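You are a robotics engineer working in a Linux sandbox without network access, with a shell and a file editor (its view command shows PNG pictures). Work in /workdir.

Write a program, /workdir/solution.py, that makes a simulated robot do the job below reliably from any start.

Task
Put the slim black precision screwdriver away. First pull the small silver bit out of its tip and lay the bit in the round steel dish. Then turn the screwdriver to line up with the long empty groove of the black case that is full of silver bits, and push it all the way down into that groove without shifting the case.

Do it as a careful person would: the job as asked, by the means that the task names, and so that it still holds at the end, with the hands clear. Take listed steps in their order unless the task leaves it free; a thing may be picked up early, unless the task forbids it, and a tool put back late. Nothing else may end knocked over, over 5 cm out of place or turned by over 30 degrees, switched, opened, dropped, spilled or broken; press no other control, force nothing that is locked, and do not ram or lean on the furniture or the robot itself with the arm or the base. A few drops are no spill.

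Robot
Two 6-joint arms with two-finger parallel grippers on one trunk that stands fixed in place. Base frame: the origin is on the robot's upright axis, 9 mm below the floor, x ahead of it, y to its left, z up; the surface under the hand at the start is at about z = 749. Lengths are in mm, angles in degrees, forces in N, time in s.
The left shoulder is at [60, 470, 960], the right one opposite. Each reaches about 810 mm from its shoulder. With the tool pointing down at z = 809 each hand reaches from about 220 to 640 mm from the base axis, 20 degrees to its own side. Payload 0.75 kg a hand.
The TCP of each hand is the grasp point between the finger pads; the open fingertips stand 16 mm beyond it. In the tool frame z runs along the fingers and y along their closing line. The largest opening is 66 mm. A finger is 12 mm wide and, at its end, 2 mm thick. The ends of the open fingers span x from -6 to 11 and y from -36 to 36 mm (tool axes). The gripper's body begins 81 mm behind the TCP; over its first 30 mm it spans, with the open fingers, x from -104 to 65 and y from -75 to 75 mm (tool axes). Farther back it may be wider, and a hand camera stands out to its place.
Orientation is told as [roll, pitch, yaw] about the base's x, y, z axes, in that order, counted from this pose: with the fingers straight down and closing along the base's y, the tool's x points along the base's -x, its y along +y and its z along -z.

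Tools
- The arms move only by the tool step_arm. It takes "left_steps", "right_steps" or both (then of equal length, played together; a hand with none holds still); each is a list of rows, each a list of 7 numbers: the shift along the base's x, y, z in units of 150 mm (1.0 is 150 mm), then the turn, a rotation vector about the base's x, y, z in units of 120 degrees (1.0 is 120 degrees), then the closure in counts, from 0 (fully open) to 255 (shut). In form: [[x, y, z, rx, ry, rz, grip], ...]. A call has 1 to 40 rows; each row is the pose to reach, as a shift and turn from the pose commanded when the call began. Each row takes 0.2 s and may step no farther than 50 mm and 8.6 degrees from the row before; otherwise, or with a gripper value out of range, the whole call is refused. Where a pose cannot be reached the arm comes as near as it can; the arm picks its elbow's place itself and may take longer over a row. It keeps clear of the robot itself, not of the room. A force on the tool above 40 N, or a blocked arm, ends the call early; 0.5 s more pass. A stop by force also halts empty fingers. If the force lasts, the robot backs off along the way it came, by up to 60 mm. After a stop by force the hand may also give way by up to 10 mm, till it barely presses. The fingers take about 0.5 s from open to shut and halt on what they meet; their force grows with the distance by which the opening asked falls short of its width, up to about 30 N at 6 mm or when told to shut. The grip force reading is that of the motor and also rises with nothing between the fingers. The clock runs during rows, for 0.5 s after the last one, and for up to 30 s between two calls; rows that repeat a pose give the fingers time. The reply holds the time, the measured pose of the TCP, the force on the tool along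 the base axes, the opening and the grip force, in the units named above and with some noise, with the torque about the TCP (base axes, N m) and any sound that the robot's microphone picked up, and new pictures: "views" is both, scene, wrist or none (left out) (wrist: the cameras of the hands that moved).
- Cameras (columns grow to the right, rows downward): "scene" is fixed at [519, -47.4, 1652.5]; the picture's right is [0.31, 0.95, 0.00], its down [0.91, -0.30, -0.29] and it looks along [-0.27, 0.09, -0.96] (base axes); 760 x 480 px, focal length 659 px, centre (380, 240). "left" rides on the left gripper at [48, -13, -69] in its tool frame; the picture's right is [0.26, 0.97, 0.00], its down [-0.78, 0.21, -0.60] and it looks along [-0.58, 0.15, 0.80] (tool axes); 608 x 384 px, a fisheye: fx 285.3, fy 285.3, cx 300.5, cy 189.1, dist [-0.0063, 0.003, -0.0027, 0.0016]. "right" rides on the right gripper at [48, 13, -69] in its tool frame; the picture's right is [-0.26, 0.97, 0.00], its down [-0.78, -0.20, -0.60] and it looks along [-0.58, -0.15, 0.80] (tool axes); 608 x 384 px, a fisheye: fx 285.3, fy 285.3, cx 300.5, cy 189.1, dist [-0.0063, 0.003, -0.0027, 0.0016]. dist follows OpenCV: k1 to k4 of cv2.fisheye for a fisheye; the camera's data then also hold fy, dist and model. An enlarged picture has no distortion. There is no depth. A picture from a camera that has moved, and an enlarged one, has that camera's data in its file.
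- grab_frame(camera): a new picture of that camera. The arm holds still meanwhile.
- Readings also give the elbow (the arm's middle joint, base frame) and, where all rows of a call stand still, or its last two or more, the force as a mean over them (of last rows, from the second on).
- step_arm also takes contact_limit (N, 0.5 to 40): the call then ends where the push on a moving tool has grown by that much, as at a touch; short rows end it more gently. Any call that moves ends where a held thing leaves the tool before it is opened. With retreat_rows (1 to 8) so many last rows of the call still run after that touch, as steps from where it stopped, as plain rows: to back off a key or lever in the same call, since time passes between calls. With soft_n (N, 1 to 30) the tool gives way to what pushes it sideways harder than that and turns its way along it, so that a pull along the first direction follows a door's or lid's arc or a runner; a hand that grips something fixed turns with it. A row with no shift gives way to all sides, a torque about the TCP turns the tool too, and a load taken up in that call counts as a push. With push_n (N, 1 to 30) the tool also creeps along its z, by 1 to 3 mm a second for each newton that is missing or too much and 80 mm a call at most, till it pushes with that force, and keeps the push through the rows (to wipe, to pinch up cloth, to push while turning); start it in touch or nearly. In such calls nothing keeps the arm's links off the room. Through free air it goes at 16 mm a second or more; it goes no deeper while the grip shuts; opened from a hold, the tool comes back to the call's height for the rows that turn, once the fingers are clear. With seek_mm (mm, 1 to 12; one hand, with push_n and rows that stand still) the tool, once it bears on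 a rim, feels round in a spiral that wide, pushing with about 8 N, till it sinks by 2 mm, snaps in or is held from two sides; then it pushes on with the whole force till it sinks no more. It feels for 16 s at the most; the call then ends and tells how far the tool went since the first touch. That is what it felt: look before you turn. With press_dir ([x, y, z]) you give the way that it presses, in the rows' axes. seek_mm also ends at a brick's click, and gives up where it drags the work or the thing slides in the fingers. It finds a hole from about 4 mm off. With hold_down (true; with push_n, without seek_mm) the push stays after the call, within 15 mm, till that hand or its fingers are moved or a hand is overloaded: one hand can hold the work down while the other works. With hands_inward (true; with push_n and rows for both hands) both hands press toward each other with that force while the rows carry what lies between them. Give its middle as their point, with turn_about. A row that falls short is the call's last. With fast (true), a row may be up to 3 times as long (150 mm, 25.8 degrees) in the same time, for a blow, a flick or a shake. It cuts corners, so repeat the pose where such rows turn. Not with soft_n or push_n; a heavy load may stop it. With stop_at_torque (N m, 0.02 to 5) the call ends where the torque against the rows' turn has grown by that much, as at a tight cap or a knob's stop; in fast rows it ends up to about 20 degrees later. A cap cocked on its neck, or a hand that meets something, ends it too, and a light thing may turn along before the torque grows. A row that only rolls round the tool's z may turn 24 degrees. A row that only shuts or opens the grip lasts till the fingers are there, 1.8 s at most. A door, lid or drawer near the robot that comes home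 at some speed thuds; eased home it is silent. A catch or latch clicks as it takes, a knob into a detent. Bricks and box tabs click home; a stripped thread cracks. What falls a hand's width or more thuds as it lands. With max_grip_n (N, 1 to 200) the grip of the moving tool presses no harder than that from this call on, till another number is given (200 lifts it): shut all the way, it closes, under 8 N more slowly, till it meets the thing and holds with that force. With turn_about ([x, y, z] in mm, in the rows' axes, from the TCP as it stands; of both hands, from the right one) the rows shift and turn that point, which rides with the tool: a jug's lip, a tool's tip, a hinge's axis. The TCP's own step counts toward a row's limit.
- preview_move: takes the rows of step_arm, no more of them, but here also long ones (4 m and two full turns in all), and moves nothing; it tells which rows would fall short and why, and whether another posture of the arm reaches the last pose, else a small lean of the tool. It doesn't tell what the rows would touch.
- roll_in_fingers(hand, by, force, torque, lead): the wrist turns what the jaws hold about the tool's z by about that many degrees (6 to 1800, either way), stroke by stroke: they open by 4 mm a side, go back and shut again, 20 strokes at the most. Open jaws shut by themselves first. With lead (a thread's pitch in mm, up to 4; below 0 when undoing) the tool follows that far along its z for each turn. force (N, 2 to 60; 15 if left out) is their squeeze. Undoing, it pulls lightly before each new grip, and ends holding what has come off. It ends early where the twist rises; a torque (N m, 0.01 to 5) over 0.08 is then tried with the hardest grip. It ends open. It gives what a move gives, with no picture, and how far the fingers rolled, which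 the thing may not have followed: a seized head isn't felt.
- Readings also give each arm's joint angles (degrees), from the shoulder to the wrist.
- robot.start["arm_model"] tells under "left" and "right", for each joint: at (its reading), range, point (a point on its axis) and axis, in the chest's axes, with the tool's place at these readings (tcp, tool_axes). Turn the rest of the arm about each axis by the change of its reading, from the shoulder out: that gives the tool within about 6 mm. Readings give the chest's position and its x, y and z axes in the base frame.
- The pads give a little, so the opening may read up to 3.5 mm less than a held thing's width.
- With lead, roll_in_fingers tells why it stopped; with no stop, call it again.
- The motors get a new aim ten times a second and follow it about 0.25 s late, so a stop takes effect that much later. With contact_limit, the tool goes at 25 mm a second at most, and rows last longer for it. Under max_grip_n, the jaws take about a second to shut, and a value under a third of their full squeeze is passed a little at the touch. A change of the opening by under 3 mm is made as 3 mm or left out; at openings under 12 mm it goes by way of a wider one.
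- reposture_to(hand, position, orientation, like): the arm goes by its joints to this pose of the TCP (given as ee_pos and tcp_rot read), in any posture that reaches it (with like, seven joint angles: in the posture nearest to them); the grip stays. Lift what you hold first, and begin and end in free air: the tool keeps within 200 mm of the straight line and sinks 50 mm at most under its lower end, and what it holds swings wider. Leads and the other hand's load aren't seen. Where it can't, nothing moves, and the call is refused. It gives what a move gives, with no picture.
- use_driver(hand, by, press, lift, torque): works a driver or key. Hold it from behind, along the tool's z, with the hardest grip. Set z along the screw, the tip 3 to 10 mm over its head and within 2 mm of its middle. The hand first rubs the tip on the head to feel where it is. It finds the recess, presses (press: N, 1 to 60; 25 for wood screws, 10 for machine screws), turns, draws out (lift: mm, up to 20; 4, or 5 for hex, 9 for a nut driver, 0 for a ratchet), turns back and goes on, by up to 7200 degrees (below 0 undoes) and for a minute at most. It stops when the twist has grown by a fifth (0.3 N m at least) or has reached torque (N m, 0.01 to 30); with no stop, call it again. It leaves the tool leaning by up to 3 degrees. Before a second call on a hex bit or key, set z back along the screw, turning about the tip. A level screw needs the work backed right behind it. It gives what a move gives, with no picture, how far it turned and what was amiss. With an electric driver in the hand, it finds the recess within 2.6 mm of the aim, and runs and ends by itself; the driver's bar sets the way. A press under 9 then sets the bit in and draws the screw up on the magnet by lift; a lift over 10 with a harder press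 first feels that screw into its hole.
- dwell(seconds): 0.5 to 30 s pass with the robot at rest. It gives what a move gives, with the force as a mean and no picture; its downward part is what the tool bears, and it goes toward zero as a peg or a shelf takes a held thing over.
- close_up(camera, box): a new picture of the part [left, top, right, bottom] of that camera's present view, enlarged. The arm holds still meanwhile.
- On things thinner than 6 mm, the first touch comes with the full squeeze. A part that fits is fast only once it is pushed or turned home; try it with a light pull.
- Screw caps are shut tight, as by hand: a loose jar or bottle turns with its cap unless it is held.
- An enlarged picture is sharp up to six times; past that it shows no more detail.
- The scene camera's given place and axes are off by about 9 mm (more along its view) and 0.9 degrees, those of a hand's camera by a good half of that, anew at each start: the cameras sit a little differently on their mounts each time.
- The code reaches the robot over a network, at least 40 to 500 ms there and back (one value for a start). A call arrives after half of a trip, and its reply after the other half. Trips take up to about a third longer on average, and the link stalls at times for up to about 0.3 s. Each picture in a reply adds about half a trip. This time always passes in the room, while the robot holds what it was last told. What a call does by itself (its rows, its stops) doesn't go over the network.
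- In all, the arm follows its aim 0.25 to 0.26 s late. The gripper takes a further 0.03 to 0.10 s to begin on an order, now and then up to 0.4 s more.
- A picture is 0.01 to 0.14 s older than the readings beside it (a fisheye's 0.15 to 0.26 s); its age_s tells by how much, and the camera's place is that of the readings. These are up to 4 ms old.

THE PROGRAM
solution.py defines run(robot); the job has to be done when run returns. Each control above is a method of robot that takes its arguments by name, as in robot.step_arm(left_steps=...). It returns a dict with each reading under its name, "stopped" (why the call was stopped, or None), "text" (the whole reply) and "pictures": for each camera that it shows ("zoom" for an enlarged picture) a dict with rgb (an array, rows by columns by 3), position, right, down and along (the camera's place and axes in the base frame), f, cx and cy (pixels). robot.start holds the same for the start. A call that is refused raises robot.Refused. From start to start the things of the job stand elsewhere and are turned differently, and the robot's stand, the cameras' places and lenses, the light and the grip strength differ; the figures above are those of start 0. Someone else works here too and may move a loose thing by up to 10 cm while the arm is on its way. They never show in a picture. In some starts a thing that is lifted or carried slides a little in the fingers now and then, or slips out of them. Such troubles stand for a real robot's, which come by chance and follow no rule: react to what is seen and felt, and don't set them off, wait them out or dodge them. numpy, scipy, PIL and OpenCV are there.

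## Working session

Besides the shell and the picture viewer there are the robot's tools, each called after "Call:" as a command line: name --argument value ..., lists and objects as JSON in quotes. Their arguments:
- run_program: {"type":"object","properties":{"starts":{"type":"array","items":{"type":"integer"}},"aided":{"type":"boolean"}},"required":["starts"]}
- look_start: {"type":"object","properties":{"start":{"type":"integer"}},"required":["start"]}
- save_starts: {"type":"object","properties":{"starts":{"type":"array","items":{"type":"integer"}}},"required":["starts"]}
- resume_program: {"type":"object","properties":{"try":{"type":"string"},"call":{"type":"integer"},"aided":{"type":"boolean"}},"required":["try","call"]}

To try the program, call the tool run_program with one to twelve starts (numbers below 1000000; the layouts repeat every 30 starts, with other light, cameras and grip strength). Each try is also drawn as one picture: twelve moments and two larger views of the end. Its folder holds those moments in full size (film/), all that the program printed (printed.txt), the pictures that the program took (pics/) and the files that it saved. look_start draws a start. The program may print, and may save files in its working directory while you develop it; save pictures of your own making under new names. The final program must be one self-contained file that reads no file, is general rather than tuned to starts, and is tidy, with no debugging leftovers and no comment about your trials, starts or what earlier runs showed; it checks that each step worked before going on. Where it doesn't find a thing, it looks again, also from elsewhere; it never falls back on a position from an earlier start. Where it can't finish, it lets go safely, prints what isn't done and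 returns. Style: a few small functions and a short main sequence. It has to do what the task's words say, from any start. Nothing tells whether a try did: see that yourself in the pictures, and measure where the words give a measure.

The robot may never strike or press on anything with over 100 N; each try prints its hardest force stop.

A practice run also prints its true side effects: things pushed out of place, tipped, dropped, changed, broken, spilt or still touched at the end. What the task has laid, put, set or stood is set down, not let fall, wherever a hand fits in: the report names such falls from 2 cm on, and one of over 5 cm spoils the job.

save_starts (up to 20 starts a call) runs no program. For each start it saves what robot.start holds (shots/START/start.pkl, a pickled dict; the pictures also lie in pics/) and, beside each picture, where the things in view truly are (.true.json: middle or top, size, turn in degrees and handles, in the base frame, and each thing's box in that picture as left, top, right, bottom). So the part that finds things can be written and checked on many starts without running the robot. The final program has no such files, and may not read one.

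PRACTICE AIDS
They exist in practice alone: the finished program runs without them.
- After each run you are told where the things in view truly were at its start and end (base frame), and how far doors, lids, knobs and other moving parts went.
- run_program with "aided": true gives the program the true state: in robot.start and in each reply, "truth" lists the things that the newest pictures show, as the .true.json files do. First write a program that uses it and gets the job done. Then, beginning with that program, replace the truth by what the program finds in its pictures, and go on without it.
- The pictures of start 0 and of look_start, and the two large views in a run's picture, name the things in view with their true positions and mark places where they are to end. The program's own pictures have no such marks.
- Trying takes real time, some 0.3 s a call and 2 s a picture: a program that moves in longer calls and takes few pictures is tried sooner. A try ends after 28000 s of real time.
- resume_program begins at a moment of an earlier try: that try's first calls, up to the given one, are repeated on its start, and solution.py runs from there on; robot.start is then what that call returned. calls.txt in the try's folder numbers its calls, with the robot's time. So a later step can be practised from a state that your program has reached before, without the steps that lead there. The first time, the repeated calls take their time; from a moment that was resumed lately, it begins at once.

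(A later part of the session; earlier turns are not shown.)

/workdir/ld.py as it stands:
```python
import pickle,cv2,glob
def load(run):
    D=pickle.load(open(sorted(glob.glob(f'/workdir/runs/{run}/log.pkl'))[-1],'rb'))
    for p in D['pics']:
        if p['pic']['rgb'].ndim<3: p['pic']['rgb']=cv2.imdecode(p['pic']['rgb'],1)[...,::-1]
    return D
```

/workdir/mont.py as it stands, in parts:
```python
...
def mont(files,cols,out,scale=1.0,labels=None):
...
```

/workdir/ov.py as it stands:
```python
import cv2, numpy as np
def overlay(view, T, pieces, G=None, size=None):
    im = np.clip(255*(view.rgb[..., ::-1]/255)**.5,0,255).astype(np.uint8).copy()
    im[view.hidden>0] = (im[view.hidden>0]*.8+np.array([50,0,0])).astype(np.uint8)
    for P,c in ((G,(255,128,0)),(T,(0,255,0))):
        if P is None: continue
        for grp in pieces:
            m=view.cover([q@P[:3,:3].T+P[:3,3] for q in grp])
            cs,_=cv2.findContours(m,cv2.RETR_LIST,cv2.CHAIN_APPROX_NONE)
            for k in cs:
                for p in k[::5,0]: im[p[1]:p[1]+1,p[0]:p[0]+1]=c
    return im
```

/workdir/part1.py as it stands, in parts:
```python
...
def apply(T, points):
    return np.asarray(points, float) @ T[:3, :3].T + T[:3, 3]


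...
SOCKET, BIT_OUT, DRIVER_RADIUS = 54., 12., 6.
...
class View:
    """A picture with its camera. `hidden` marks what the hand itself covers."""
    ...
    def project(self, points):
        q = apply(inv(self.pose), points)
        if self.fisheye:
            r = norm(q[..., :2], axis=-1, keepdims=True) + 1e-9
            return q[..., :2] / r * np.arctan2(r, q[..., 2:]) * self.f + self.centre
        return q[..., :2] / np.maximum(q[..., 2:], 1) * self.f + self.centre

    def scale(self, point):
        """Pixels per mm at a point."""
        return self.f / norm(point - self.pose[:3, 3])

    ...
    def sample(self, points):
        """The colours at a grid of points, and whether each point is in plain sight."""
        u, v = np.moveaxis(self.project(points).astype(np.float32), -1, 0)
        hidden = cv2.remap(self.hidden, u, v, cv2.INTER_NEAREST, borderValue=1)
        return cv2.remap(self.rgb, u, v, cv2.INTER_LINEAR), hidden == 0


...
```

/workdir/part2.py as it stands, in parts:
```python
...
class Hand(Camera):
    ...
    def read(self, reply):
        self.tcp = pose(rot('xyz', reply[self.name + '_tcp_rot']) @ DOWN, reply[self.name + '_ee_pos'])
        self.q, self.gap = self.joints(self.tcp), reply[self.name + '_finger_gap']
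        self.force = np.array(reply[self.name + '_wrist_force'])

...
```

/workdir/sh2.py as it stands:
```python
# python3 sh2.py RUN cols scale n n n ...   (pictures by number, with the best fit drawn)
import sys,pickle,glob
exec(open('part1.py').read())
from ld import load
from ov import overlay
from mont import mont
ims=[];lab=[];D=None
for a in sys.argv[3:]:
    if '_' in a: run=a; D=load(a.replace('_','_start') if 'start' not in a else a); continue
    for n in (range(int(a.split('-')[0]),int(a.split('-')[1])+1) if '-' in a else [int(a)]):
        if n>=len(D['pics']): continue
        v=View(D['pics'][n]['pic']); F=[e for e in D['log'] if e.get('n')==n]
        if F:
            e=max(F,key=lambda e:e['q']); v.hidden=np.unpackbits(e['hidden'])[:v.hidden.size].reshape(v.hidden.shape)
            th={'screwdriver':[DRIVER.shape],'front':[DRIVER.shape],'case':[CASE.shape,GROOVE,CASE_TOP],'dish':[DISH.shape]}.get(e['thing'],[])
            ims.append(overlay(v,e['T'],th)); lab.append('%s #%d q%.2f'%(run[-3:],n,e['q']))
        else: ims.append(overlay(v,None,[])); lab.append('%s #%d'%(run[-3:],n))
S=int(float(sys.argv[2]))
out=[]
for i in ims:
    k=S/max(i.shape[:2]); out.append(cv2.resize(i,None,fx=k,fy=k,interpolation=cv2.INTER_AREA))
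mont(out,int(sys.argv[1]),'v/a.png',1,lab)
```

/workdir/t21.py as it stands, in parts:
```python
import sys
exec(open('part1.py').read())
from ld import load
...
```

Call:
run_program --starts '[31,32,33,36,37,39,42,44,45,46,47,48]'

```text
start 31: the program ran to its end; ended at 236 s after 171 calls; force stops 0; side effects: none; picture: runs/027_start31/film.png
truly, at the start (base frame, mm): precision screwdriver middle [478.0, 7.0, 744.0], turned 3.0 degrees; steel parts dish middle [342.0, 250.0, 752.0], turned 93.0 degrees; bit case groove top [380.0, -135.0, 744.0], turned 163.0 degrees; nut socket bit middle [399.0, -195.0, 758.0], turned 163.0 degrees; nut socket bit middle [413.0, -199.0, 758.0], turned 163.0 degrees; nut socket bit middle [385.0, -191.0, 758.0], turned 163.0 degrees; nut socket bit middle [427.0, -204.0, 758.0], turned 163.0 degrees; nut socket bit middle [440.0, -208.0, 758.0], turned 163.0 degrees; thick hex bit middle [402.0, -185.0, 758.0], turned 163.0 degrees; thick hex bit middle [416.0, -189.0, 758.0], turned 163.0 degrees; thick hex bit middle [388.0, -181.0, 758.0], turned 163.0 degrees; thick hex bit middle [430.0, -193.0, 758.0], turned 163.0 degrees; thick hex bit middle [444.0, -197.0, 758.0], turned 163.0 degrees; thin hex bit middle [405.0, -174.0, 758.0], turned 163.0 degrees; thin hex bit middle [419.0, -179.0, 758.0], turned 163.0 degrees; thin hex bit middle [391.0, -170.0, 758.0], turned 163.0 degrees
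truly, at the end (base frame, mm): precision screwdriver middle [381.0, -136.0, 751.0], turned 73.0 degrees; steel parts dish middle [342.0, 250.0, 752.0], turned 93.0 degrees; bit case groove top [380.0, -135.0, 744.0], turned 163.0 degrees; cross-head bit middle [341.0, 246.0, 753.0], turned 175.0 degrees; nut socket bit middle [385.0, -191.0, 758.0], turned 163.0 degrees; nut socket bit middle [399.0, -195.0, 758.0], turned 163.0 degrees; nut socket bit middle [413.0, -199.0, 758.0], turned 163.0 degrees; nut socket bit middle [427.0, -203.0, 758.0], turned 163.0 degrees; nut socket bit middle [441.0, -208.0, 758.0], turned 163.0 degrees; thick hex bit middle [389.0, -180.0, 758.0], turned 163.0 degrees; thick hex bit middle [402.0, -184.0, 758.0], turned 163.0 degrees; thick hex bit middle [416.0, -189.0, 758.0], turned 163.0 degrees; thick hex bit middle [430.0, -193.0, 758.0], turned 163.0 degrees; thick hex bit middle [444.0, -197.0, 758.0], turned 163.0 degrees; thin hex bit middle [392.0, -170.0, 758.0], turned 163.0 degrees; thin hex bit middle [406.0, -174.0, 758.0], turned 163.0 degrees
truly, parts that move: checker test button slides from 0 (shut) to 2 (open) mm: -0 at the start, -0 to -0 on the way, -0 at the end; charger start button slides from 0 (shut) to 2 (open) mm: -0 at the start, -0 to -0 on the way, -0 at the end; kitchen scale tare button slides from 0 (shut) to 2 (open) mm: -0 at the start, -0 to -0 on the way, -0 at the end

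start 32: the program ran to its end; ended at 267 s after 182 calls; force stops 0; side effects: driver is still touched; picture: runs/027_start32/film.png
truly, at the start (base frame, mm): precision screwdriver middle [467.0, 92.0, 748.0], turned 10.0 degrees; steel parts dish middle [420.0, 387.0, 757.0], turned 12.0 degrees; bit case groove top [386.0, -60.0, 749.0], turned 170.0 degrees; nut socket bit middle [397.0, -115.0, 763.0], turned 170.0 degrees; nut socket bit middle [411.0, -118.0, 763.0], turned 170.0 degrees; nut socket bit middle [426.0, -120.0, 763.0], turned 170.0 degrees; thick hex bit middle [399.0, -104.0, 763.0], turned 170.0 degrees; nut socket bit middle [440.0, -123.0, 763.0], turned 170.0 degrees; thick hex bit middle [413.0, -107.0, 763.0], turned 170.0 degrees; thick hex bit middle [428.0, -109.0, 763.0], turned 170.0 degrees; thin hex bit middle [401.0, -93.0, 763.0], turned 170.0 degrees; thin hex bit middle [415.0, -96.0, 763.0], turned 170.0 degrees; nut socket bit middle [454.0, -125.0, 763.0], turned 170.0 degrees; thick hex bit middle [442.0, -112.0, 763.0], turned 170.0 degrees; flat-tip bit middle [403.0, -83.0, 763.0], turned 170.0 degrees; thick hex bit middle [456.0, -114.0, 763.0], turned 170.0 degrees
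truly, at the end (base frame, mm): precision screwdriver middle [345.0, -318.0, 864.0], turned -154.0 degrees; steel parts dish middle [420.0, 387.0, 757.0], turned 12.0 degrees; bit case groove top [386.0, -60.0, 749.0], turned 170.0 degrees; cross-head bit middle [312.0, 166.0, 744.0], turned 170.0 degrees; nut socket bit middle [397.0, -115.0, 763.0], turned 170.0 degrees; motor driver board middle [537.0, 460.0, 747.0], turned 5.0 degrees; nut socket bit middle [411.0, -118.0, 763.0], turned 170.0 degrees; nut socket bit middle [426.0, -120.0, 763.0], turned 170.0 degrees; nut socket bit middle [440.0, -123.0, 763.0], turned 170.0 degrees; thick hex bit middle [399.0, -104.0, 763.0], turned 170.0 degrees; nut socket bit middle [454.0, -125.0, 763.0], turned 170.0 degrees; thick hex bit middle [413.0, -107.0, 763.0], turned 170.0 degrees; thick hex bit middle [428.0, -109.0, 763.0], turned 170.0 degrees; thick hex bit middle [442.0, -112.0, 763.0], turned 170.0 degrees; thin hex bit middle [401.0, -93.0, 763.0], turned 170.0 degrees; thin hex bit middle [415.0, -96.0, 763.0], turned 170.0 degrees
truly, parts that move: checker test button slides from 0 (shut) to 2 (open) mm: -0 at the start, -0 to -0 on the way, -0 at the end; charger start button slides from 0 (shut) to 2 (open) mm: -0 at the start, -0 to -0 on the way, -0 at the end
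[117] pull_bit: the bit did not come out
[177] lay_bit: the left hand lost sight of the bit
[181] shift(-15, 0, -95))
  File "solution.py", line 653, in sight
    hand.settle(hand.within_reach(moved(start @ shift(y=aside), rise * UP)), 10, 25 if hand.loaded else 45)
    ~~~~~~~~~~~^^^^^^^^^^^^^^^^^^^^^^^^^^^^^^^^^^^^^^^^^^^^^^^^^^^^^^^^^^^^^^^^^^^^^^^^^^^^^^^^^^^^^^^^^^^^
  File "solution.py", line 548, in settle
    self.move(goal, step)
    ~~~~~~~~~^^^^^^^^^^^^
  File "solution.py", line 535, in move
    stopped = self.command(aims + aims[-1:] * 2)
  File "solution.py", line 517, in command
    reply = self.robot.step_arm(**{self.name + '_steps': rows}, **options)
  File "solution.py", line 1021, in g
    r = f(**kw); _CALLS[0] += 1
           ~~~~~~~~~~~~^^
Refused: row 1 steps farther than a row can; nothing moved

start 33: the program ran to its end; ended at 245 s after 181 calls; force stops 0; side effects: none; picture: runs/027_start33/film.png
truly, at the start (base frame, mm): precision screwdriver middle [503.0, 31.0, 736.0], turned 8.0 degrees; steel parts dish middle [356.0, 233.0, 745.0], turned -21.0 degrees; bit case groove top [417.0, -119.0, 737.0], turned 168.0 degrees; nut socket bit middle [426.0, -174.0, 751.0], turned 168.0 degrees; nut socket bit middle [440.0, -177.0, 751.0], turned 168.0 degrees; nut socket bit middle [455.0, -180.0, 751.0], turned 168.0 degrees; nut socket bit middle [469.0, -183.0, 751.0], turned 168.0 degrees; nut socket bit middle [483.0, -186.0, 751.0], turned 168.0 degrees; nut socket bit middle [438.0, -121.0, 751.0], turned 168.0 degrees; nut socket bit middle [452.0, -124.0, 751.0], turned 168.0 degrees; nut socket bit middle [466.0, -127.0, 751.0], turned 168.0 degrees; nut socket bit middle [480.0, -130.0, 751.0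], turned 168.0 degrees; bit case middle [452.0, -126.0, 740.0], turned 168.0 degrees; kitchen scale tare button middle [622.0, -243.0, 749.0], slid to -0.0 (shut 0.0, open 2.0); checker test button middle [634.0, 148.0, 758.0], slid to -0.0 (shut 0.0, open 2.0); battery checker middle [647.0, 179.0, 746.0], turned 3.0 degrees
truly, at the end (base frame, mm): precision screwdriver middle [418.0, -118.0, 743.0], turned 77.0 degrees; steel parts dish middle [356.0, 233.0, 745.0], turned -21.0 degrees; bit case groove top [417.0, -119.0, 737.0], turned 168.0 degrees; cross-head bit middle [355.0, 228.0, 746.0], turned 167.0 degrees; motor driver board middle [586.0, 396.0, 736.0], turned 3.0 degrees; nut socket bit middle [455.0, -180.0, 751.0], turned 168.0 degrees
truly, parts that move: kitchen scale tare button slides from 0 (shut) to 2 (open) mm: -0 at the start, -0 to -0 on the way, -0 at the end; checker test button slides from 0 (shut) to 2 (open) mm: -0 at the start, -0 to -0 on the way, -0 at the end; charger start button slides from 0 (shut) to 2 (open) mm: -0 at the start, -0 to -0 on the way, -0 at the end; black clamp screw turns from 0 (shut) to 771 (open) degrees: 0 at the start, 0 to 0 on the way, 0 at the end; silver clamp screw turns from 0 (shut) to 771 (open) degrees: 0 at the start, 0 to 0 on the way, 0 at the end

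start 36: the program ran to its end; ended at 253 s after 171 calls; force stops 0; side effects: none; picture: runs/027_start36/film.png
truly, at the start (base frame, mm): precision screwdriver middle [489.0, 48.0, 743.0], turned 0.0 degrees; steel parts dish middle [389.0, 215.0, 751.0], turned -116.0 degrees; bit case groove top [384.0, -89.0, 744.0], turned 160.0 degrees; nut socket bit middle [386.0, -145.0, 758.0], turned 160.0 degrees; nut socket bit middle [399.0, -150.0, 758.0], turned 160.0 degrees; nut socket bit middle [413.0, -155.0, 758.0], turned 160.0 degrees; nut socket bit middle [404.0, -94.0, 758.0], turned 160.0 degrees; nut socket bit middle [418.0, -98.0, 758.0], turned 160.0 degrees; nut socket bit middle [427.0, -160.0, 758.0], turned 160.0 degrees; nut socket bit middle [432.0, -103.0, 758.0], turned 160.0 degrees; nut socket bit middle [440.0, -164.0, 758.0], turned 160.0 degrees; bit case middle [417.0, -101.0, 746.0], turned 160.0 degrees; kitchen scale tare button middle [570.0, -239.0, 756.0], slid to -0.0 (shut 0.0, open 2.0); checker test button middle [635.0, 146.0, 764.0], slid to -0.0 (shut 0.0, open 2.0); spare chassis middle [625.0, 2.0, 745.0], turned -5.0 degrees; battery checker middle [651.0, 175.0, 752.0], turned -5.0 degrees
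truly, at the end (base frame, mm): precision screwdriver middle [383.0, -90.0, 750.0], turned 71.0 degrees; steel parts dish middle [389.0, 215.0, 751.0], turned -116.0 degrees; bit case groove top [384.0, -89.0, 744.0], turned 160.0 degrees; cross-head bit middle [389.0, 213.0, 752.0], turned -5.0 degrees; pliers middle [607.0, -556.0, 744.0], turned 95.0 degrees; motor driver board middle [620.0, 399.0, 741.0], turned -5.0 degrees
truly, parts that move: kitchen scale tare button slides from 0 (shut) to 2 (open) mm: -0 at the start, -0 to -0 on the way, -0 at the end; checker test button slides from 0 (shut) to 2 (open) mm: -0 at the start, -0 to -0 on the way, -0 at the end; charger start button slides from 0 (shut) to 2 (open) mm: -0 at the start, -0 to -0 on the way, -0 at the end

start 37: the program ran to its end; ended at 359 s after 213 calls; force stops 0; side effects: none; picture: runs/027_start37/film.png
truly, at the start (base frame, mm): precision screwdriver middle [464.0, 27.0, 753.0], turned 2.0 degrees; steel parts dish middle [454.0, 287.0, 762.0], turned 119.0 degrees; bit case groove top [364.0, -114.0, 754.0], turned 162.0 degrees; nut socket bit middle [423.0, -187.0, 768.0], turned 162.0 degrees; kitchen scale tare button middle [556.0, -258.0, 766.0], slid to -0.0 (shut 0.0, open 2.0); nut socket bit middle [409.0, -183.0, 768.0], turned 162.0 degrees; thick hex bit middle [426.0, -177.0, 768.0], turned 162.0 degrees; nut socket bit middle [395.0, -178.0, 768.0], turned 162.0 degrees; thick hex bit middle [413.0, -172.0, 768.0], turned 162.0 degrees; thin hex bit middle [430.0, -166.0, 768.0], turned 162.0 degrees; nut socket bit middle [382.0, -174.0, 768.0], turned 162.0 degrees; thick hex bit middle [399.0, -168.0, 768.0], turned 162.0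 degrees; thin hex bit middle [416.0, -162.0, 768.0], turned 162.0 degrees; flat-tip bit middle [433.0, -156.0, 768.0], turned 162.0 degrees; thin hex bit middle [402.0, -158.0, 768.0], turned 162.0 degrees; nut socket bit middle [368.0, -169.0, 768.0], turned 162.0 degrees
truly, at the end (base frame, mm): precision screwdriver middle [362.0, -114.0, 760.0], turned 163.0 degrees; steel parts dish middle [454.0, 287.0, 762.0], turned 119.0 degrees; bit case groove top [364.0, -114.0, 754.0], turned 162.0 degrees; cross-head bit middle [457.0, 284.0, 762.0], turned -3.0 degrees; nut socket bit middle [368.0, -169.0, 768.0], turned 162.0 degrees; nut socket bit middle [382.0, -174.0, 768.0], turned 162.0 degrees; nut socket bit middle [396.0, -178.0, 768.0], turned 162.0 degrees; nut socket bit middle [409.0, -183.0, 768.0], turned 162.0 degrees; nut socket bit middle [423.0, -187.0, 768.0], turned 162.0 degrees; thick hex bit middle [371.0, -159.0, 768.0], turned 162.0 degrees; thick hex bit middle [385.0, -163.0, 768.0], turned 162.0 degrees; thick hex bit middle [399.0, -168.0, 768.0], turned 162.0 degrees; thick hex bit middle [413.0, -172.0, 768.0], turned 162.0 degrees; pliers middle [604.0, -573.0, 755.0], turned 97.0 degrees; thick hex bit middle [426.0, -177.0, 768.0], turned 162.0 degrees; thin hex bit middle [375.0, -148.0, 768.0], turned 162.0 degrees
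truly, parts that move: kitchen scale tare button slides from 0 (shut) to 2 (open) mm: -0 at the start, -0 to -0 on the way, -0 at the end; checker test button slides from 0 (shut) to 2 (open) mm: -0 at the start, -0 to -0 on the way, -0 at the end; charger start button slides from 0 (shut) to 2 (open) mm: -0 at the start, -0 to -0 on the way, -0 at the end
[44] pull_bit: the screwdriver is not in the left hand

start 39: the program ran to its end; ended at 267 s after 174 calls; force stops 0; side effects: none; picture: runs/027_start39/film.png
truly, at the start (base frame, mm): precision screwdriver middle [471.0, 29.0, 737.0], turned 1.0 degrees; steel parts dish middle [467.0, 279.0, 746.0], turned -95.0 degrees; bit case groove top [369.0, -110.0, 738.0], turned 161.0 degrees; pointed bit middle [403.0, -73.0, 752.0], turned 161.0 degrees; pointed bit middle [417.0, -78.0, 752.0], turned 161.0 degrees; pointed bit middle [431.0, -82.0, 752.0], turned 161.0 degrees; flat-tip bit middle [414.0, -88.0, 752.0], turned 161.0 degrees; nut socket bit middle [372.0, -166.0, 752.0], turned 161.0 degrees; checker test button middle [616.0, 130.0, 759.0], slid to -0.0 (shut 0.0, open 2.0); pointed bit middle [445.0, -87.0, 752.0], turned 161.0 degrees; nut socket bit middle [386.0, -171.0, 752.0], turned 161.0 degrees; nut socket bit middle [399.0, -175.0, 752.0], turned 161.0 degrees; thin hex bit middle [396.0, -94.0, 752.0], turned 161.0 degrees; flat-tip bit middle [427.0, -93.0, 752.0], turned 161.0 degrees; nut socket bit middle [413.0, -180.0, 752.0], turned 161.0 degrees; thin hex bit middle [410.0, -98.0, 752.0], turned 161.0 degrees
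truly, at the end (base frame, mm): precision screwdriver middle [367.0, -110.0, 745.0], turned 161.0 degrees; steel parts dish middle [467.0, 279.0, 746.0], turned -95.0 degrees; bit case groove top [369.0, -110.0, 738.0], turned 161.0 degrees; cross-head bit middle [470.0, 275.0, 747.0], turned 6.0 degrees; nut socket bit middle [372.0, -166.0, 752.0], turned 161.0 degrees; nut socket bit middle [386.0, -170.0, 752.0], turned 161.0 degrees; nut socket bit middle [400.0, -175.0, 752.0], turned 161.0 degrees; nut socket bit middle [413.0, -180.0, 752.0], turned 161.0 degrees; nut socket bit middle [427.0, -184.0, 752.0], turned 161.0 degrees; thick hex bit middle [389.0, -160.0, 752.0], turned 161.0 degrees; thick hex bit middle [403.0, -165.0, 752.0], turned 161.0 degrees; thick hex bit middle [417.0, -169.0, 752.0], turned 161.0 degrees; pliers middle [601.0, -573.0, 739.0], turned 96.0 degrees; motor driver board middle [596.0, 382.0, 737.0], turned -4.0 degrees; thick hex bit middle [431.0, -174.0, 752.0], turned 161.0 degrees; thin hex bit middle [379.0, -145.0, 752.0], turned 161.0 degrees
truly, parts that move: checker test button slides from 0 (shut) to 2 (open) mm: -0 at the start, -0 to -0 on the way, -0 at the end; charger start button slides from 0 (shut) to 2 (open) mm: -0 at the start, -0 to -0 on the way, -0 at the end

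start 42: the program ran to its end; ended at 200 s after 142 calls; force stops 0; side effects: none; picture: runs/027_start42/film.png
truly, at the start (base frame, mm): precision screwdriver middle [495.0, 3.0, 754.0], turned 1.0 degrees; steel parts dish middle [386.0, 207.0, 762.0], turned 128.0 degrees; bit case groove top [391.0, -136.0, 755.0], turned 161.0 degrees; nut socket bit middle [394.0, -191.0, 769.0], turned 161.0 degrees; nut socket bit middle [407.0, -196.0, 769.0], turned 161.0 degrees; nut socket bit middle [421.0, -201.0, 769.0], turned 161.0 degrees; nut socket bit middle [435.0, -206.0, 769.0], turned 161.0 degrees; bit case middle [425.0, -147.0, 758.0], turned 161.0 degrees; kitchen scale tare button middle [579.0, -284.0, 767.0], slid to -0.0 (shut 0.0, open 2.0); cross-head bit middle [551.0, 4.0, 753.0], turned 1.0 degrees; kitchen scale middle [669.0, -236.0, 757.0], turned -94.0 degrees; spare chassis middle [632.0, -42.0, 756.0], turned -4.0 degrees; brass tip cleaner middle [627.0, 615.0, 759.0], turned -4.0 degrees; solder reel middle [651.0, 549.0, 759.0], turned 16.0 degrees; solder wick spool middle [696.0, 607.0, 751.0], turned 46.0 degrees
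truly, at the end (base frame, mm): precision screwdriver middle [389.0, -135.0, 761.0], turned 160.0 degrees; steel parts dish middle [386.0, 208.0, 762.0], turned 128.0 degrees; bit case groove top [391.0, -135.0, 755.0], turned 161.0 degrees; cross-head bit middle [383.0, 204.0, 763.0], turned 175.0 degrees; nut socket bit middle [394.0, -191.0, 769.0], turned 161.0 degrees; nut socket bit middle [407.0, -196.0, 769.0], turned 161.0 degrees; nut socket bit middle [421.0, -201.0, 769.0], turned 161.0 degrees; nut socket bit middle [435.0, -205.0, 769.0], turned 161.0 degrees; nut socket bit middle [449.0, -210.0, 769.0], turned 161.0 degrees; thick hex bit middle [397.0, -181.0, 769.0], turned 161.0 degrees; thick hex bit middle [411.0, -186.0, 769.0], turned 161.0 degrees; thick hex bit middle [425.0, -190.0, 769.0], turned 161.0 degrees; thick hex bit middle [438.0, -195.0, 769.0], turned 161.0 degrees; thick hex bit middle [452.0, -200.0, 769.0], turned 161.0 degrees; thin hex bit middle [401.0, -171.0, 769.0], turned 161.0 degrees; thin hex bit middle [415.0, -175.0, 769.0], turned 161.0 degrees
truly, parts that move: kitchen scale tare button slides from 0 (shut) to 2 (open) mm: -0 at the start, -0 to -0 on the way, -0 at the end; charger start button slides from 0 (shut) to 2 (open) mm: -0 at the start, -0 to -0 on the way, -0 at the end; checker test button slides from 0 (shut) to 2 (open) mm: -0 at the start, -0 to -0 on the way, -0 at the end; black clamp screw turns from 0 (shut) to 771 (open) degrees: 0 at the start, 0 to 0 on the way, 0 at the end

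start 44: the program ran to its end; ended at 219 s after 162 calls; force stops 0; side effects: none; picture: runs/027_start44/film.png
truly, at the start (base frame, mm): precision screwdriver middle [531.0, 39.0, 739.0], turned 1.0 degrees; steel parts dish middle [400.0, 321.0, 748.0], turned -99.0 degrees; bit case groove top [428.0, -99.0, 740.0], turned 161.0 degrees; nut socket bit middle [431.0, -155.0, 754.0], turned 161.0 degrees; nut socket bit middle [444.0, -160.0, 754.0], turned 161.0 degrees; thick hex bit middle [434.0, -145.0, 754.0], turned 161.0 degrees; thin hex bit middle [438.0, -134.0, 754.0], turned 161.0 degrees; thick hex bit middle [448.0, -149.0, 754.0], turned 161.0 degrees; nut socket bit middle [458.0, -164.0, 754.0], turned 161.0 degrees; flat-tip bit middle [441.0, -124.0, 754.0], turned 161.0 degrees; thin hex bit middle [451.0, -139.0, 754.0], turned 161.0 degrees; thick hex bit middle [462.0, -154.0, 754.0], turned 161.0 degrees; pointed bit middle [445.0, -114.0, 754.0], turned 161.0 degrees; flat-tip bit middle [455.0, -129.0, 754.0], turned 161.0 degrees; nut socket bit middle [448.0, -104.0, 754.0], turned 161.0 degrees; nut socket bit middle [472.0, -169.0, 754.0], turned 161.0 degrees
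truly, at the end (base frame, mm): precision screwdriver middle [429.0, -100.0, 746.0], turned 71.0 degrees; steel parts dish middle [400.0, 321.0, 748.0], turned -99.0 degrees; bit case groove top [428.0, -99.0, 740.0], turned 161.0 degrees; cross-head bit middle [401.0, 316.0, 749.0], turned -177.0 degrees; nut socket bit middle [431.0, -155.0, 754.0], turned 161.0 degrees; nut socket bit middle [445.0, -160.0, 754.0], turned 161.0 degrees
truly, parts that move: checker test button slides from 0 (shut) to 2 (open) mm: -0 at the start, -0 to -0 on the way, -0 at the end; charger start button slides from 0 (shut) to 2 (open) mm: -0 at the start, -0 to -0 on the way, -0 at the end; kitchen scale tare button slides from 0 (shut) to 2 (open) mm: -0 at the start, -0 to -0 on the way, -0 at the end

start 45: the program ran to its end; ended at 241 s after 146 calls; force stops 0; side effects: none; picture: runs/027_start45/film.png
truly, at the start (base frame, mm): precision screwdriver middle [532.0, -24.0, 748.0], turned 1.0 degrees; steel parts dish middle [516.0, 227.0, 756.0], turned -12.0 degrees; bit case groove top [429.0, -163.0, 748.0], turned 161.0 degrees; nut socket bit middle [432.0, -219.0, 763.0], turned 161.0 degrees; nut socket bit middle [445.0, -223.0, 762.0], turned 161.0 degrees; nut socket bit middle [459.0, -228.0, 763.0], turned 161.0 degrees; nut socket bit middle [473.0, -233.0, 763.0], turned 161.0 degrees; nut socket bit middle [487.0, -237.0, 763.0], turned 161.0 degrees; thick hex bit middle [435.0, -208.0, 763.0], turned 161.0 degrees; thick hex bit middle [449.0, -213.0, 763.0], turned 161.0 degrees; thick hex bit middle [463.0, -218.0, 763.0], turned 161.0 degrees; thin hex bit middle [439.0, -198.0, 763.0], turned 161.0 degrees; thin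 hex bit middle [452.0, -203.0, 763.0], turned 161.0 degrees; pointed bit middle [446.0, -177.0, 763.0], turned 161.0 degrees; nut socket bit middle [449.0, -167.0, 762.0], turned 161.0 degrees; nut socket bit middle [463.0, -172.0, 762.0], turned 161.0 degrees
truly, at the end (base frame, mm): precision screwdriver middle [428.0, -165.0, 755.0], turned 71.0 degrees; steel parts dish middle [515.0, 227.0, 756.0], turned -11.0 degrees; bit case groove top [429.0, -163.0, 748.0], turned 161.0 degrees; nut socket bit middle [432.0, -218.0, 763.0], turned 161.0 degrees; nut socket bit middle [459.0, -228.0, 762.0], turned 161.0 degrees; nut socket bit middle [473.0, -233.0, 762.0], turned 161.0 degrees; thick hex bit middle [449.0, -213.0, 763.0], turned 161.0 degrees; nut socket bit middle [487.0, -237.0, 763.0], turned 161.0 degrees; thick hex bit middle [463.0, -217.0, 763.0], turned 161.0 degrees; thin hex bit middle [439.0, -198.0, 763.0], turned 161.0 degrees; thick hex bit middle [477.0, -222.0, 763.0], turned 161.0 degrees; thin hex bit middle [453.0, -202.0, 763.0], turned 161.0 degrees; thick hex bit middle [490.0, -227.0, 763.0], turned 161.0 degrees; thin hex bit middle [467.0, -207.0, 763.0], turned 161.0 degrees; flat-tip bit middle [443.0, -187.0, 763.0], turned 161.0 degrees; thin hex bit middle [480.0, -212.0, 763.0], turned 161.0 degrees
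truly, parts that move: charger start button slides from 0 (shut) to 2 (open) mm: -0 at the start, -0 to -0 on the way, -0 at the end; checker test button slides from 0 (shut) to 2 (open) mm: -0 at the start, -0 to -0 on the way, -0 at the end; kitchen scale tare button slides from 0 (shut) to 2 (open) mm: -0 at the start, -0 to -0 on the way, -0 at the end

start 46: the program ran to its end; ended at 450 s after 261 calls; force stops 0; side effects: none; picture: runs/027_start46/film.png
truly, at the start (base frame, mm): precision screwdriver middle [440.0, 112.0, 743.0], turned 7.0 degrees; steel parts dish middle [354.0, 344.0, 751.0], turned 117.0 degrees; bit case groove top [351.0, -37.0, 744.0], turned 167.0 degrees; nut socket bit middle [360.0, -92.0, 758.0], turned 167.0 degrees; nut socket bit middle [374.0, -95.0, 758.0], turned 167.0 degrees; thick hex bit middle [362.0, -81.0, 758.0], turned 167.0 degrees; nut socket bit middle [388.0, -99.0, 758.0], turned 167.0 degrees; nut socket bit middle [402.0, -102.0, 758.0], turned 167.0 degrees; nut socket bit middle [416.0, -105.0, 758.0], turned 167.0 degrees; nut socket bit middle [372.0, -39.0, 758.0], turned 167.0 degrees; nut socket bit middle [386.0, -42.0, 758.0], turned 167.0 degrees; nut socket bit middle [401.0, -46.0, 758.0], turned 167.0 degrees; bit case middle [386.0, -45.0, 746.0], turned 167.0 degrees; kitchen scale tare button middle [554.0, -165.0, 756.0], slid to -0.0 (shut 0.0, open 2.0); checker test button middle [574.0, 226.0, 764.0], slid to -0.0 (shut 0.0, open 2.0); kitchen scale middle [638.0, -107.0, 746.0], turned -88.0 degrees
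truly, at the end (base frame, mm): precision screwdriver middle [351.0, -42.0, 750.0], turned 76.0 degrees; steel parts dish middle [354.0, 344.0, 751.0], turned 117.0 degrees; bit case groove top [351.0, -37.0, 744.0], turned 167.0 degrees; cross-head bit middle [349.0, 342.0, 752.0], turned -172.0 degrees; motor driver board middle [530.0, 475.0, 742.0], turned 2.0 degrees; soldering iron stand middle [572.0, 566.0, 760.0], turned 2.0 degrees; solder reel middle [538.0, 671.0, 749.0], turned 22.0 degrees; charger start button middle [629.0, 383.0, 764.0], slid to -0.0 (shut 0.0, open 2.0); soldering iron middle [604.0, 567.0, 771.0], turned 5.0 degrees; battery charger middle [642.0, 413.0, 752.0], turned 2.0 degrees; battery checker middle [587.0, 256.0, 752.0], turned 2.0 degrees; checker test button middle [574.0, 226.0, 764.0], slid to -0.0 (shut 0.0, open 2.0)
truly, parts that move: kitchen scale tare button slides from 0 (shut) to 2 (open) mm: -0 at the start, -0 to -0 on the way, -0 at the end; checker test button slides from 0 (shut) to 2 (open) mm: -0 at the start, -0 to -0 on the way, -0 at the end; charger start button slides from 0 (shut) to 2 (open) mm: -0 at the start, -0 to -0 on the way, -0 at the end; dial turns from 0 (shut) to 355 (open) degrees: 0 at the start, 0 to 0 on the way, 0 at the end
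[135] lay_bit: the bit is not seen in the dish
[172] lay_bit: the left hand lost sight of the bit

start 47: the program ran to its end; ended at 282 s after 184 calls; force stops 0; side effects: none; picture: runs/027_start47/film.png
truly, at the start (base frame, mm): precision screwdriver middle [486.0, 99.0, 754.0], turned 8.0 degrees; steel parts dish middle [425.0, 291.0, 762.0], turned 20.0 degrees; bit case groove top [401.0, -52.0, 755.0], turned 168.0 degrees; pointed bit middle [431.0, -11.0, 769.0], turned 168.0 degrees; pointed bit middle [445.0, -13.0, 769.0], turned 168.0 degrees; flat-tip bit middle [443.0, -24.0, 769.0], turned 168.0 degrees; thin hex bit middle [427.0, -32.0, 769.0], turned 168.0 degrees; thin hex bit middle [441.0, -35.0, 769.0], turned 168.0 degrees; thick hex bit middle [425.0, -43.0, 769.0], turned 168.0 degrees; thin hex bit middle [455.0, -38.0, 769.0], turned 168.0 degrees; thick hex bit middle [439.0, -45.0, 769.0], turned 168.0 degrees; nut socket bit middle [422.0, -53.0, 769.0], turned 169.0 degrees; thick hex bit middle [453.0, -48.0, 769.0], turned 168.0 degrees; nut socket bit middle [437.0, -56.0, 769.0], turned 168.0 degrees; checker test button middle [617.0, 217.0, 776.0], slid to -0.0 (shut 0.0, open 2.0); pointed bit middle [420.0, -64.0, 769.0], turned 168.0 degrees
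truly, at the end (base frame, mm): precision screwdriver middle [401.0, -53.0, 761.0], turned -11.0 degrees; steel parts dish middle [425.0, 291.0, 762.0], turned 20.0 degrees; bit case groove top [401.0, -52.0, 755.0], turned 168.0 degrees; cross-head bit middle [426.0, 284.0, 763.0], turned -178.0 degrees; motor driver board middle [566.0, 465.0, 753.0], turned 3.0 degrees; brass tip cleaner middle [536.0, 723.0, 760.0], turned 3.0 degrees; solder reel middle [568.0, 661.0, 759.0], turned 23.0 degrees; soldering iron stand middle [606.0, 557.0, 771.0], turned 3.0 degrees
truly, parts that move: checker test button slides from 0 (shut) to 2 (open) mm: -0 at the start, -0 to -0 on the way, -0 at the end; charger start button slides from 0 (shut) to 2 (open) mm: -0 at the start, -0 to -0 on the way, -0 at the end; kitchen scale tare button slides from 0 (shut) to 2 (open) mm: -0 at the start, -0 to -0 on the way, -0 at the end

start 48: the program ran to its end; ended at 329 s after 230 calls; force stops 1, the hardest at 40 N; side effects: driver is still touched; picture: runs/027_start48/film.png
truly, at the start (base frame, mm): precision screwdriver middle [503.0, 147.0, 737.0], turned 12.0 degrees; steel parts dish middle [494.0, 367.0, 746.0], turned 43.0 degrees; bit case groove top [426.0, -8.0, 738.0], turned 171.0 degrees; nut socket bit middle [439.0, -63.0, 752.0], turned 171.0 degrees; nut socket bit middle [454.0, -65.0, 752.0], turned 171.0 degrees; nut socket bit middle [468.0, -67.0, 752.0], turned 171.0 degrees; thick hex bit middle [441.0, -52.0, 752.0], turned 171.0 degrees; thick hex bit middle [455.0, -54.0, 752.0], turned 171.0 degrees; nut socket bit middle [482.0, -69.0, 752.0], turned 171.0 degrees; thin hex bit middle [443.0, -41.0, 752.0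], turned 171.0 degrees; thick hex bit middle [470.0, -56.0, 752.0], turned 171.0 degrees; thin hex bit middle [457.0, -43.0, 752.0], turned 171.0 degrees; nut socket bit middle [497.0, -71.0, 752.0], turned 171.0 degrees; flat-tip bit middle [444.0, -30.0, 752.0], turned 171.0 degrees; thick hex bit middle [484.0, -58.0, 752.0], turned 171.0 degrees; thin hex bit middle [471.0, -46.0, 752.0], turned 171.0 degrees
truly, at the end (base frame, mm): precision screwdriver middle [357.0, 26.0, 825.0], turned -15.0 degrees; steel parts dish middle [494.0, 367.0, 746.0], turned 43.0 degrees; bit case groove top [426.0, -8.0, 738.0], turned 171.0 degrees; nut socket bit middle [447.0, -9.0, 752.0], turned 171.0 degrees; thick hex bit middle [449.0, 2.0, 752.0], turned 171.0 degrees; pointed bit middle [446.0, -20.0, 752.0], turned 171.0 degrees; thin hex bit middle [451.0, 13.0, 752.0], turned 171.0 degrees; flat-tip bit middle [444.0, -30.0, 752.0], turned 171.0 degrees; pointed bit middle [454.0, 34.0, 752.0], turned 171.0 degrees; thin hex bit middle [443.0, -41.0, 752.0], turned 171.0 degrees; thick hex bit middle [441.0, -52.0, 752.0], turned 171.0 degrees; nut socket bit middle [462.0, -11.0, 752.0], turned 171.0 degrees; thick hex bit middle [463.0, 0.0, 752.0], turned 171.0 degrees; cross-head bit middle [378.0, 106.0, 733.0], turned 170.0 degrees; pointed bit middle [460.0, -22.0, 752.0], turned 171.0 degrees; thin hex bit middle [465.0, 11.0, 752.0], turned 171.0 degrees
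truly, parts that move: checker test button slides from 0 (shut) to 2 (open) mm: -0 at the start, -0 to -0 on the way, -0 at the end; charger start button slides from 0 (shut) to 2 (open) mm: -0 at the start, -0 to -0 on the way, -0 at the end
[37] pull_bit: the left arm was stopped: stopped in row 4 (left hand): the held thing left the tool; the commanded 
[124] pull_bit: the bit did not come out
[144] pull_bit: the bit did not come out
[164] pull_bit: the bit did not come out
[192] pull_bit: the bit did not come out
[214] pull_bit: the bit did not come out
[222] pull_bit: the left hand does not see the tip of the screwdriver
[230] pull_bit: the left hand does not see the tip of the screwdriver
[230] Traceback (most recent call last):
  File "solution.py", line 1030, in run
    try: _run(_Robot(robot))
         ~~~~^^^^^^^^^^^^^^^
  File "solution.py", line 976, in run
    persist(step, job, 8 if step in (pull_bit, lay_driver) else 3)
    ~~~~~~~^^^^^^^^^^^^^^^^^^^^^^^^^^^^^^^^^^^^^^^^^^^^^^^^^^^^^^^
  File "solution.py", line 964, in persist
    return step(job)
  File "solution.py", line 797, in pull_bit
    seen = approach(left, FRONT, present_bit(job), [pinch @ shift(z=-distance) for distance in (40, 18, 0)])
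                                 ~~~~~~~~~~~^^^^^
  File "solution.py", line 789, in present_bit
    raise Trouble('the left hand does not see the tip of the screwdriver')
<run_path>.Trouble: the left hand does not see the tip of the screwdriver
```

```bash
cd /workdir && grep -v "down" runs/027_start32/notes.txt | cut -c1-170 | sed -n '20,75p'
```

```text
   #13 screw d12 q0.90 [464.3  84.3 763.7] [ 7.3  1.7 -4.3] [ 0.  -0.3  2.2]
   #14 screw d11 q0.84 [461.   82.8 758.7] [-3.3 -1.5 -5. ] [-0.   0.1 -0.8]
   #14 screw d11 q0.84 [461.   82.8 758.7] [ -3.2  -1.5 -11.9] [-0.   0.1 -0.8]
   #14 screw d11 q0.85 [461.1  82.8 758.6] [-3.2 -1.5  1.8] [-0.   0.1 -0.8]
   #15 screw d7 q0.74 [457.4  82.3 758.9] [-3.7 -0.5  0.3] [-0.1  1.3  0.5]
   #15 screw d7 q0.74 [457.4  82.3 759. ] [-3.7 -0.5 -4. ] [-0.2  1.3  0.5]
   #15 screw d7 q0.74 [457.5  82.4 758.8] [-3.6 -0.5  4.5] [-0.1  1.3  0.5]
[42] at grasp [ -9.6   2.1 -10.6] want [-8.   0.  -3.9] [ 5.1 -8.9 12.9]
   #16 in hand
[45] held q 0.55 0.93 11.4 [-10.4  -0.   -3.9] [-10.7   0.4  -6.2] [1.4 1.3 0.4]
   #18 screw d12 q0.92 [307.   65.7 746.2] [-3.  -0.3  0.2] [-0.2  2.8 -0.6]
   #18 screw d12 q0.91 [307.3  65.7 745.8] [-19.3   2.   21.8] [-0.2  2.6 -0.6]
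   #18 screw d12 q0.92 [306.5  65.8 746.9] [ 13.1  -2.5 -21.1] [-0.2  3.  -0.7]
   #19 screw d12 q0.87 [310.4  66.3 745.9] [ 3.4  0.6 -0.3] [ 0.  -0.2 -0.6]
   #19 screw d12 q0.87 [310.4  66.3 745.9] [ 3.3  0.6 -7.2] [ 0.  -0.2 -0.6]
   #19 screw d12 q0.87 [310.4  66.3 745.9] [3.4 0.6 6.6] [ 0.  -0.2 -0.6]
   #20 screw d7 q0.84 [310.9  68.2 745.8] [ 0.5  1.9 -0.1] [ 0.  -0.1 -0.1]
   #20 screw d7 q0.84 [310.9  68.2 745.8] [ 0.5  1.9 -4.4] [ 0.  -0.1 -0.1]
   #20 screw d7 q0.84 [310.9  68.2 745.8] [0.5 1.9 4.2] [ 0.  -0.1 -0.1]
[84] at grasp [-7.8  1.7 -3.3] want [-8.   0.  -3.9] [ 4.9 21.2  4.7]
   #21 in hand
[87] held q 1.0 0.96 11.4 [-8.5  0.  -3.9] [-7.9  0.  -5.3] [1.  0.4 0.3]
   #22 in hand
[90] held q 0.76 0.95 11.4 [-7.  -0.1 -5.3] [-7.2 -0.3 -5.4] [1.2 0.8 0.1]
   #23 front d15 q0.65 [275.7  89.4 814.5] [-19.4  19.5  -1.5] [-3.2  0.9 -1.8]
   #23 front d15 q0.63 [274.9  89.4 811.4] [-0.8 14.5 -4.6] [ 2.2 -0.6 -3.2]
   #23 front d15 q0.63 [274.9  89.4 811.4] [-15.3  38.8  -4.5] [ 2.4 -0.7 -3.2]
   #23 front d15 q0.63 [274.9  89.4 811.4] [ 4.  33.9 -4.5] [ 2.2 -0.6 -3.2]
   #23 front d15 q0.62 [275.6  89.6 813.9] [-24.4   0.3  -2.1] [-1.6  0.4 -2.2]
   #23 front d15 q0.64 [275.   89.6 811.6] [-5.7 -4.7 -4.5] [ 2.3 -0.6 -3.2]
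   #24 front d7 q0.90 [271.5  88.7 816.1] [-4.2 -0.8  1.6] [ 1.  -0.3 -1.4]
   #24 front d7 q0.90 [271.5  88.7 816.2] [-4.2 -0.7 -2.6] [ 0.9 -0.3 -1.3]
   #24 front d7 q0.89 [271.5  88.6 815.9] [-4.3 -0.8  5.7] [ 1.2 -0.4 -1.4]
   #25 front d5 q0.90 [272.1  87.4 816.9] [ 0.6 -1.3  0.7] [ 1.  -0.3 -0.2]
   #25 front d5 q0.89 [272.2  87.4 817.1] [ 0.6 -1.3 -2.2] [ 0.8 -0.3 -0.2]
   #25 front d5 q0.91 [272.2  87.5 817. ] [ 0.6 -1.2  3.9] [ 0.9 -0.3 -0.2]
   #26 front d4 q0.79 [272.6  86.8 817.5] [ 0.4 -0.7  0.4] [ 0.6 -0.2  0.4]
   #26 front d4 q0.77 [272.7  86.9 817.7] [ 0.5 -0.6 -1.7] [ 0.4 -0.1  0.4]
   #26 front d4 q0.78 [272.6  86.8 817.3] [ 0.4 -0.7  2.7] [ 0.6 -0.2  0.4]
   #27 front d2 q0.83 [272.6  86.2 817. ] [ 0.  -0.6 -0.5] [ 0.3 -0.1 -0.1]
   #27 front d2 q0.82 [272.7  86.4 817.3] [ 0.1 -0.5 -1.6] [ 0.2 -0.1 -0.1]
   #27 front d2 q0.80 [272.7  86.4 817.3] [ 0.1 -0.4  1.3] [ 0.3 -0.1 -0.2]
[111] at pinch [58.2  0.2 -3.9] want [58.5  0.  -4.5]
[112] pinched 3.0
[113] SOUND heard: pop
   #28 front d6 q0.80 [271.2  88.3 815.9] [-1.5  2.1 -1.1] [ 1.1 -0.3 -0.1]
   #28 front d6 q0.81 [271.2  88.4 816. ] [-1.4  2.2 -4.5] [ 0.9 -0.3 -0.1]
   #28 front d6 q0.81 [271.2  88.3 815.8] [-1.5  2.1  2.4] [ 1.2 -0.4 -0.1]
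[114] pulled 3.0 [83.8 -2.2 -3. ]
[117] PRINT pull_bit: the bit did not come out
   #30 in hand
[121] held q 0.76 0.93 11.4 [-7.3 -0.2 -5.4] [-7.2 -0.3 -5.1] [ 1.5  0.5 -0.2]
   #31 front d15 q0.73 [275.   92.3 810.5] [-20.9  20.   -6.4] [ 5.5 -1.7 -4.2]
   #31 front d15 q0.73 [275.   92.2 810.4] [-1.6 14.8 -6.5] [ 5.5 -1.7 -4.2]
   #31 front d15 q0.73 [275.1  92.4 810.7] [-26.    0.9  -6.1] [ 5.6 -1.7 -4.2]
   #31 front d15 q0.73 [275.   92.3 810.6] [-6.7 -4.4 -6.3] [ 5.5 -1.7 -4.2]
```

```bash
cd /workdir && grep -v "down" runs/027_start48/notes.txt | cut -c1-150 | awk -F'[][]' '$2>=104 && $2<=150'
```

```text
[104] held q 0.53 0.69 11.5 [-8.9  0.  -3.9] [-7.6  0.2 -7.2] [ 0.2  1.4 -0.2]
[118] at pinch [59.   1.  -5.6] want [58.5  0.  -4.5]
[119] pinched 1.7
[120] SOUND heard: pop
[121] pulled 2.0 [83.1 -1.3 -6.9]
[123] SOUND heard: thud
[124] PRINT pull_bit: the bit did not come out
[129] held q 0.42 0.64 11.5 [-9.5 -0.1 -3.9] [-6.7  0.2 -7.1] [-0.2  0.3 -0.1]
[138] at pinch [57.7  0.6 -5.6] want [57.5  0.  -4.5]
[139] pinched 0.0
[141] pulled 0.0 [82.8 -0.  -6.1]
[144] PRINT pull_bit: the bit did not come out
[148] held q 0.47 0.66 11.5 [-10.   -0.   -3.9] [-7.   0.1 -7.5] [-0.1  1.1 -0.1]
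```

```bash
cd /workdir && cat > t22.py <<'E'
import sys,glob
exec(open('part1.py').read())
from ld import load
from ov import overlay
from mont import mont
ims=[];lab=[]
for run in sys.argv[1:]:
  for d in sorted(glob.glob('runs/'+run.replace('_','_start'))):
    D=load(d[5:]); L=D['log']; k=0
    for n,p in enumerate(D['pics']):
        F=[e for e in L if e.get('n')==n-1 and e['thing']=='front' and e['doubt']==6]
        if F and not [e for e in L if e.get('n')==n]:
            k+=1
            if k>2: break
            T=max(F,key=lambda e:e['q'])['T']; v=View(p['pic'])
            y, z = np.mgrid[-1:1.1:.5, -1:1.1:.5]
            m,_=v.sample(apply(T, np.dstack([0 * y + SOCKET, y, z])))
            c=v.project(apply(T,(SOCKET,0,0))); s=v.scale(apply(T,(SOCKET,0,0)))
            M=np.array([[10/s,0,100-c[0]*10/s],[0,10/s,100-c[1]*10/s]])
            im=cv2.warpAffine(np.ascontiguousarray(p['pic']['rgb']),M,(200,200))
            im=(255*(im/255.)**.7).astype(np.uint8)
            cv2.circle(im,(100,100),1,(255,0,0),-1)
            ims.append(im); lab.append('%s %.2f'%(d[5:].replace('start',''),np.median(m)/np.median(v.rgb)))
mont(ims,7,'v/a.png',1,lab)
E
python3 t22.py '027_*'; cat mont.py
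```

```text
import sys,cv2,numpy as np
def mont(files,cols,out,scale=1.0,labels=None):
    ims=[cv2.imread(f) if isinstance(f,str) else f for f in files]
    h=max(i.shape[0] for i in ims); w=max(i.shape[1] for i in ims)
    rows=(len(ims)+cols-1)//cols
    M=np.zeros((rows*h,cols*w,3),np.uint8)
    for k,i in enumerate(ims):
        i=i.copy()
        lab=labels[k] if labels else (files[k][-28:] if isinstance(files[k],str) else str(k))
        cv2.putText(i,lab,(4,18),0,0.55,(0,255,0),1)
        M[k//cols*h:k//cols*h+i.shape[0],k%cols*w:k%cols*w+i.shape[1]]=i
    if scale!=1: M=cv2.resize(M,None,fx=scale,fy=scale,interpolation=cv2.INTER_AREA)
    cv2.imwrite(out,M)
if __name__=='__main__':
    mont(sys.argv[4:],int(sys.argv[2]),sys.argv[1],float(sys.argv[3]))
```

View /workdir/v/a.png

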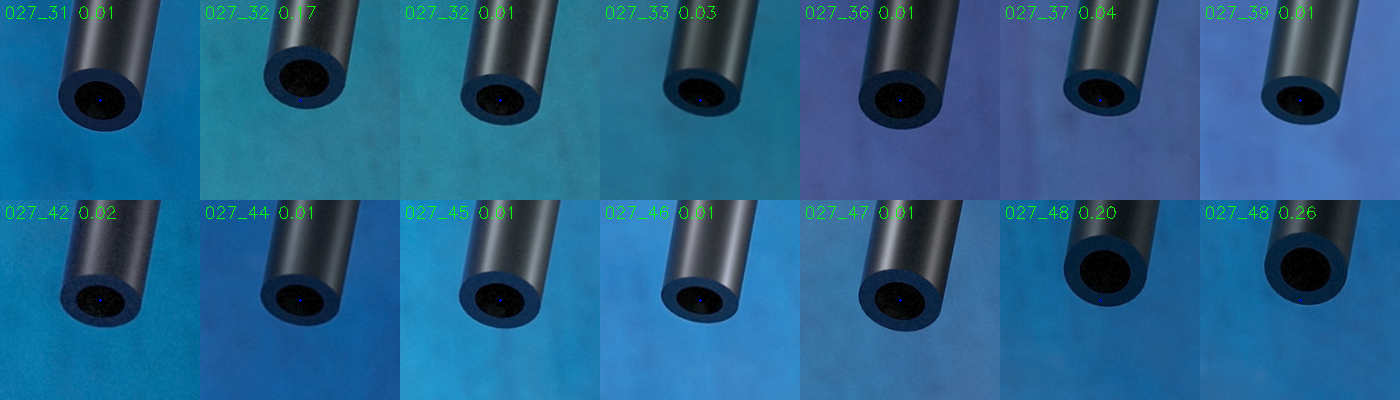

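```bash
cd /workdir && grep -v "down" runs/027_start48/notes.txt | cut -c1-150 | awk '/^\[104\]/{f=1} /^\[124\]/{f=0} f' | awk '!s[$1]++'; python3 sh2.py 4 360 027_32 27-29 31 027_48 27 30-32
```

```text
[104] held q 0.53 0.69 11.5 [-8.9  0.  -3.9] [-7.6  0.2 -7.2] [ 0.2  1.4 -0.2]
   #27 front d15 q0.71 [353.7  29.8 832.1] [-4.6 -7.  27.1] [ 2.6 -1.  -1.8]
   #28 front d7 q0.81 [354.9  28.4 832.4] [ 1.2 -1.3  0.3] [ 1.7 -0.5 -0.5]
   #29 front d5 q0.86 [355.4  27.5 832.1] [ 0.4 -1.  -0.5] [ 1.2 -0.4  0.3]
   #30 front d4 q0.89 [355.   26.8 831.6] [-0.3 -0.7 -0.5] [ 1.2 -0.4 -0.2]
   #31 front d2 q0.88 [355.2  26.6 831.8] [ 0.2 -0.2  0.3] [ 0.4 -0.1 -0.1]
[118] at pinch [59.   1.  -5.6] want [58.5  0.  -4.5]
[119] pinched 1.7
[120] SOUND heard: pop
   #32 front d6 q0.87 [354.5  28.4 831.1] [-0.6  1.9 -0.6] [ 1.3 -0.4  0. ]
[121] pulled 2.0 [83.1 -1.3 -6.9]
[123] SOUND heard: thud
```

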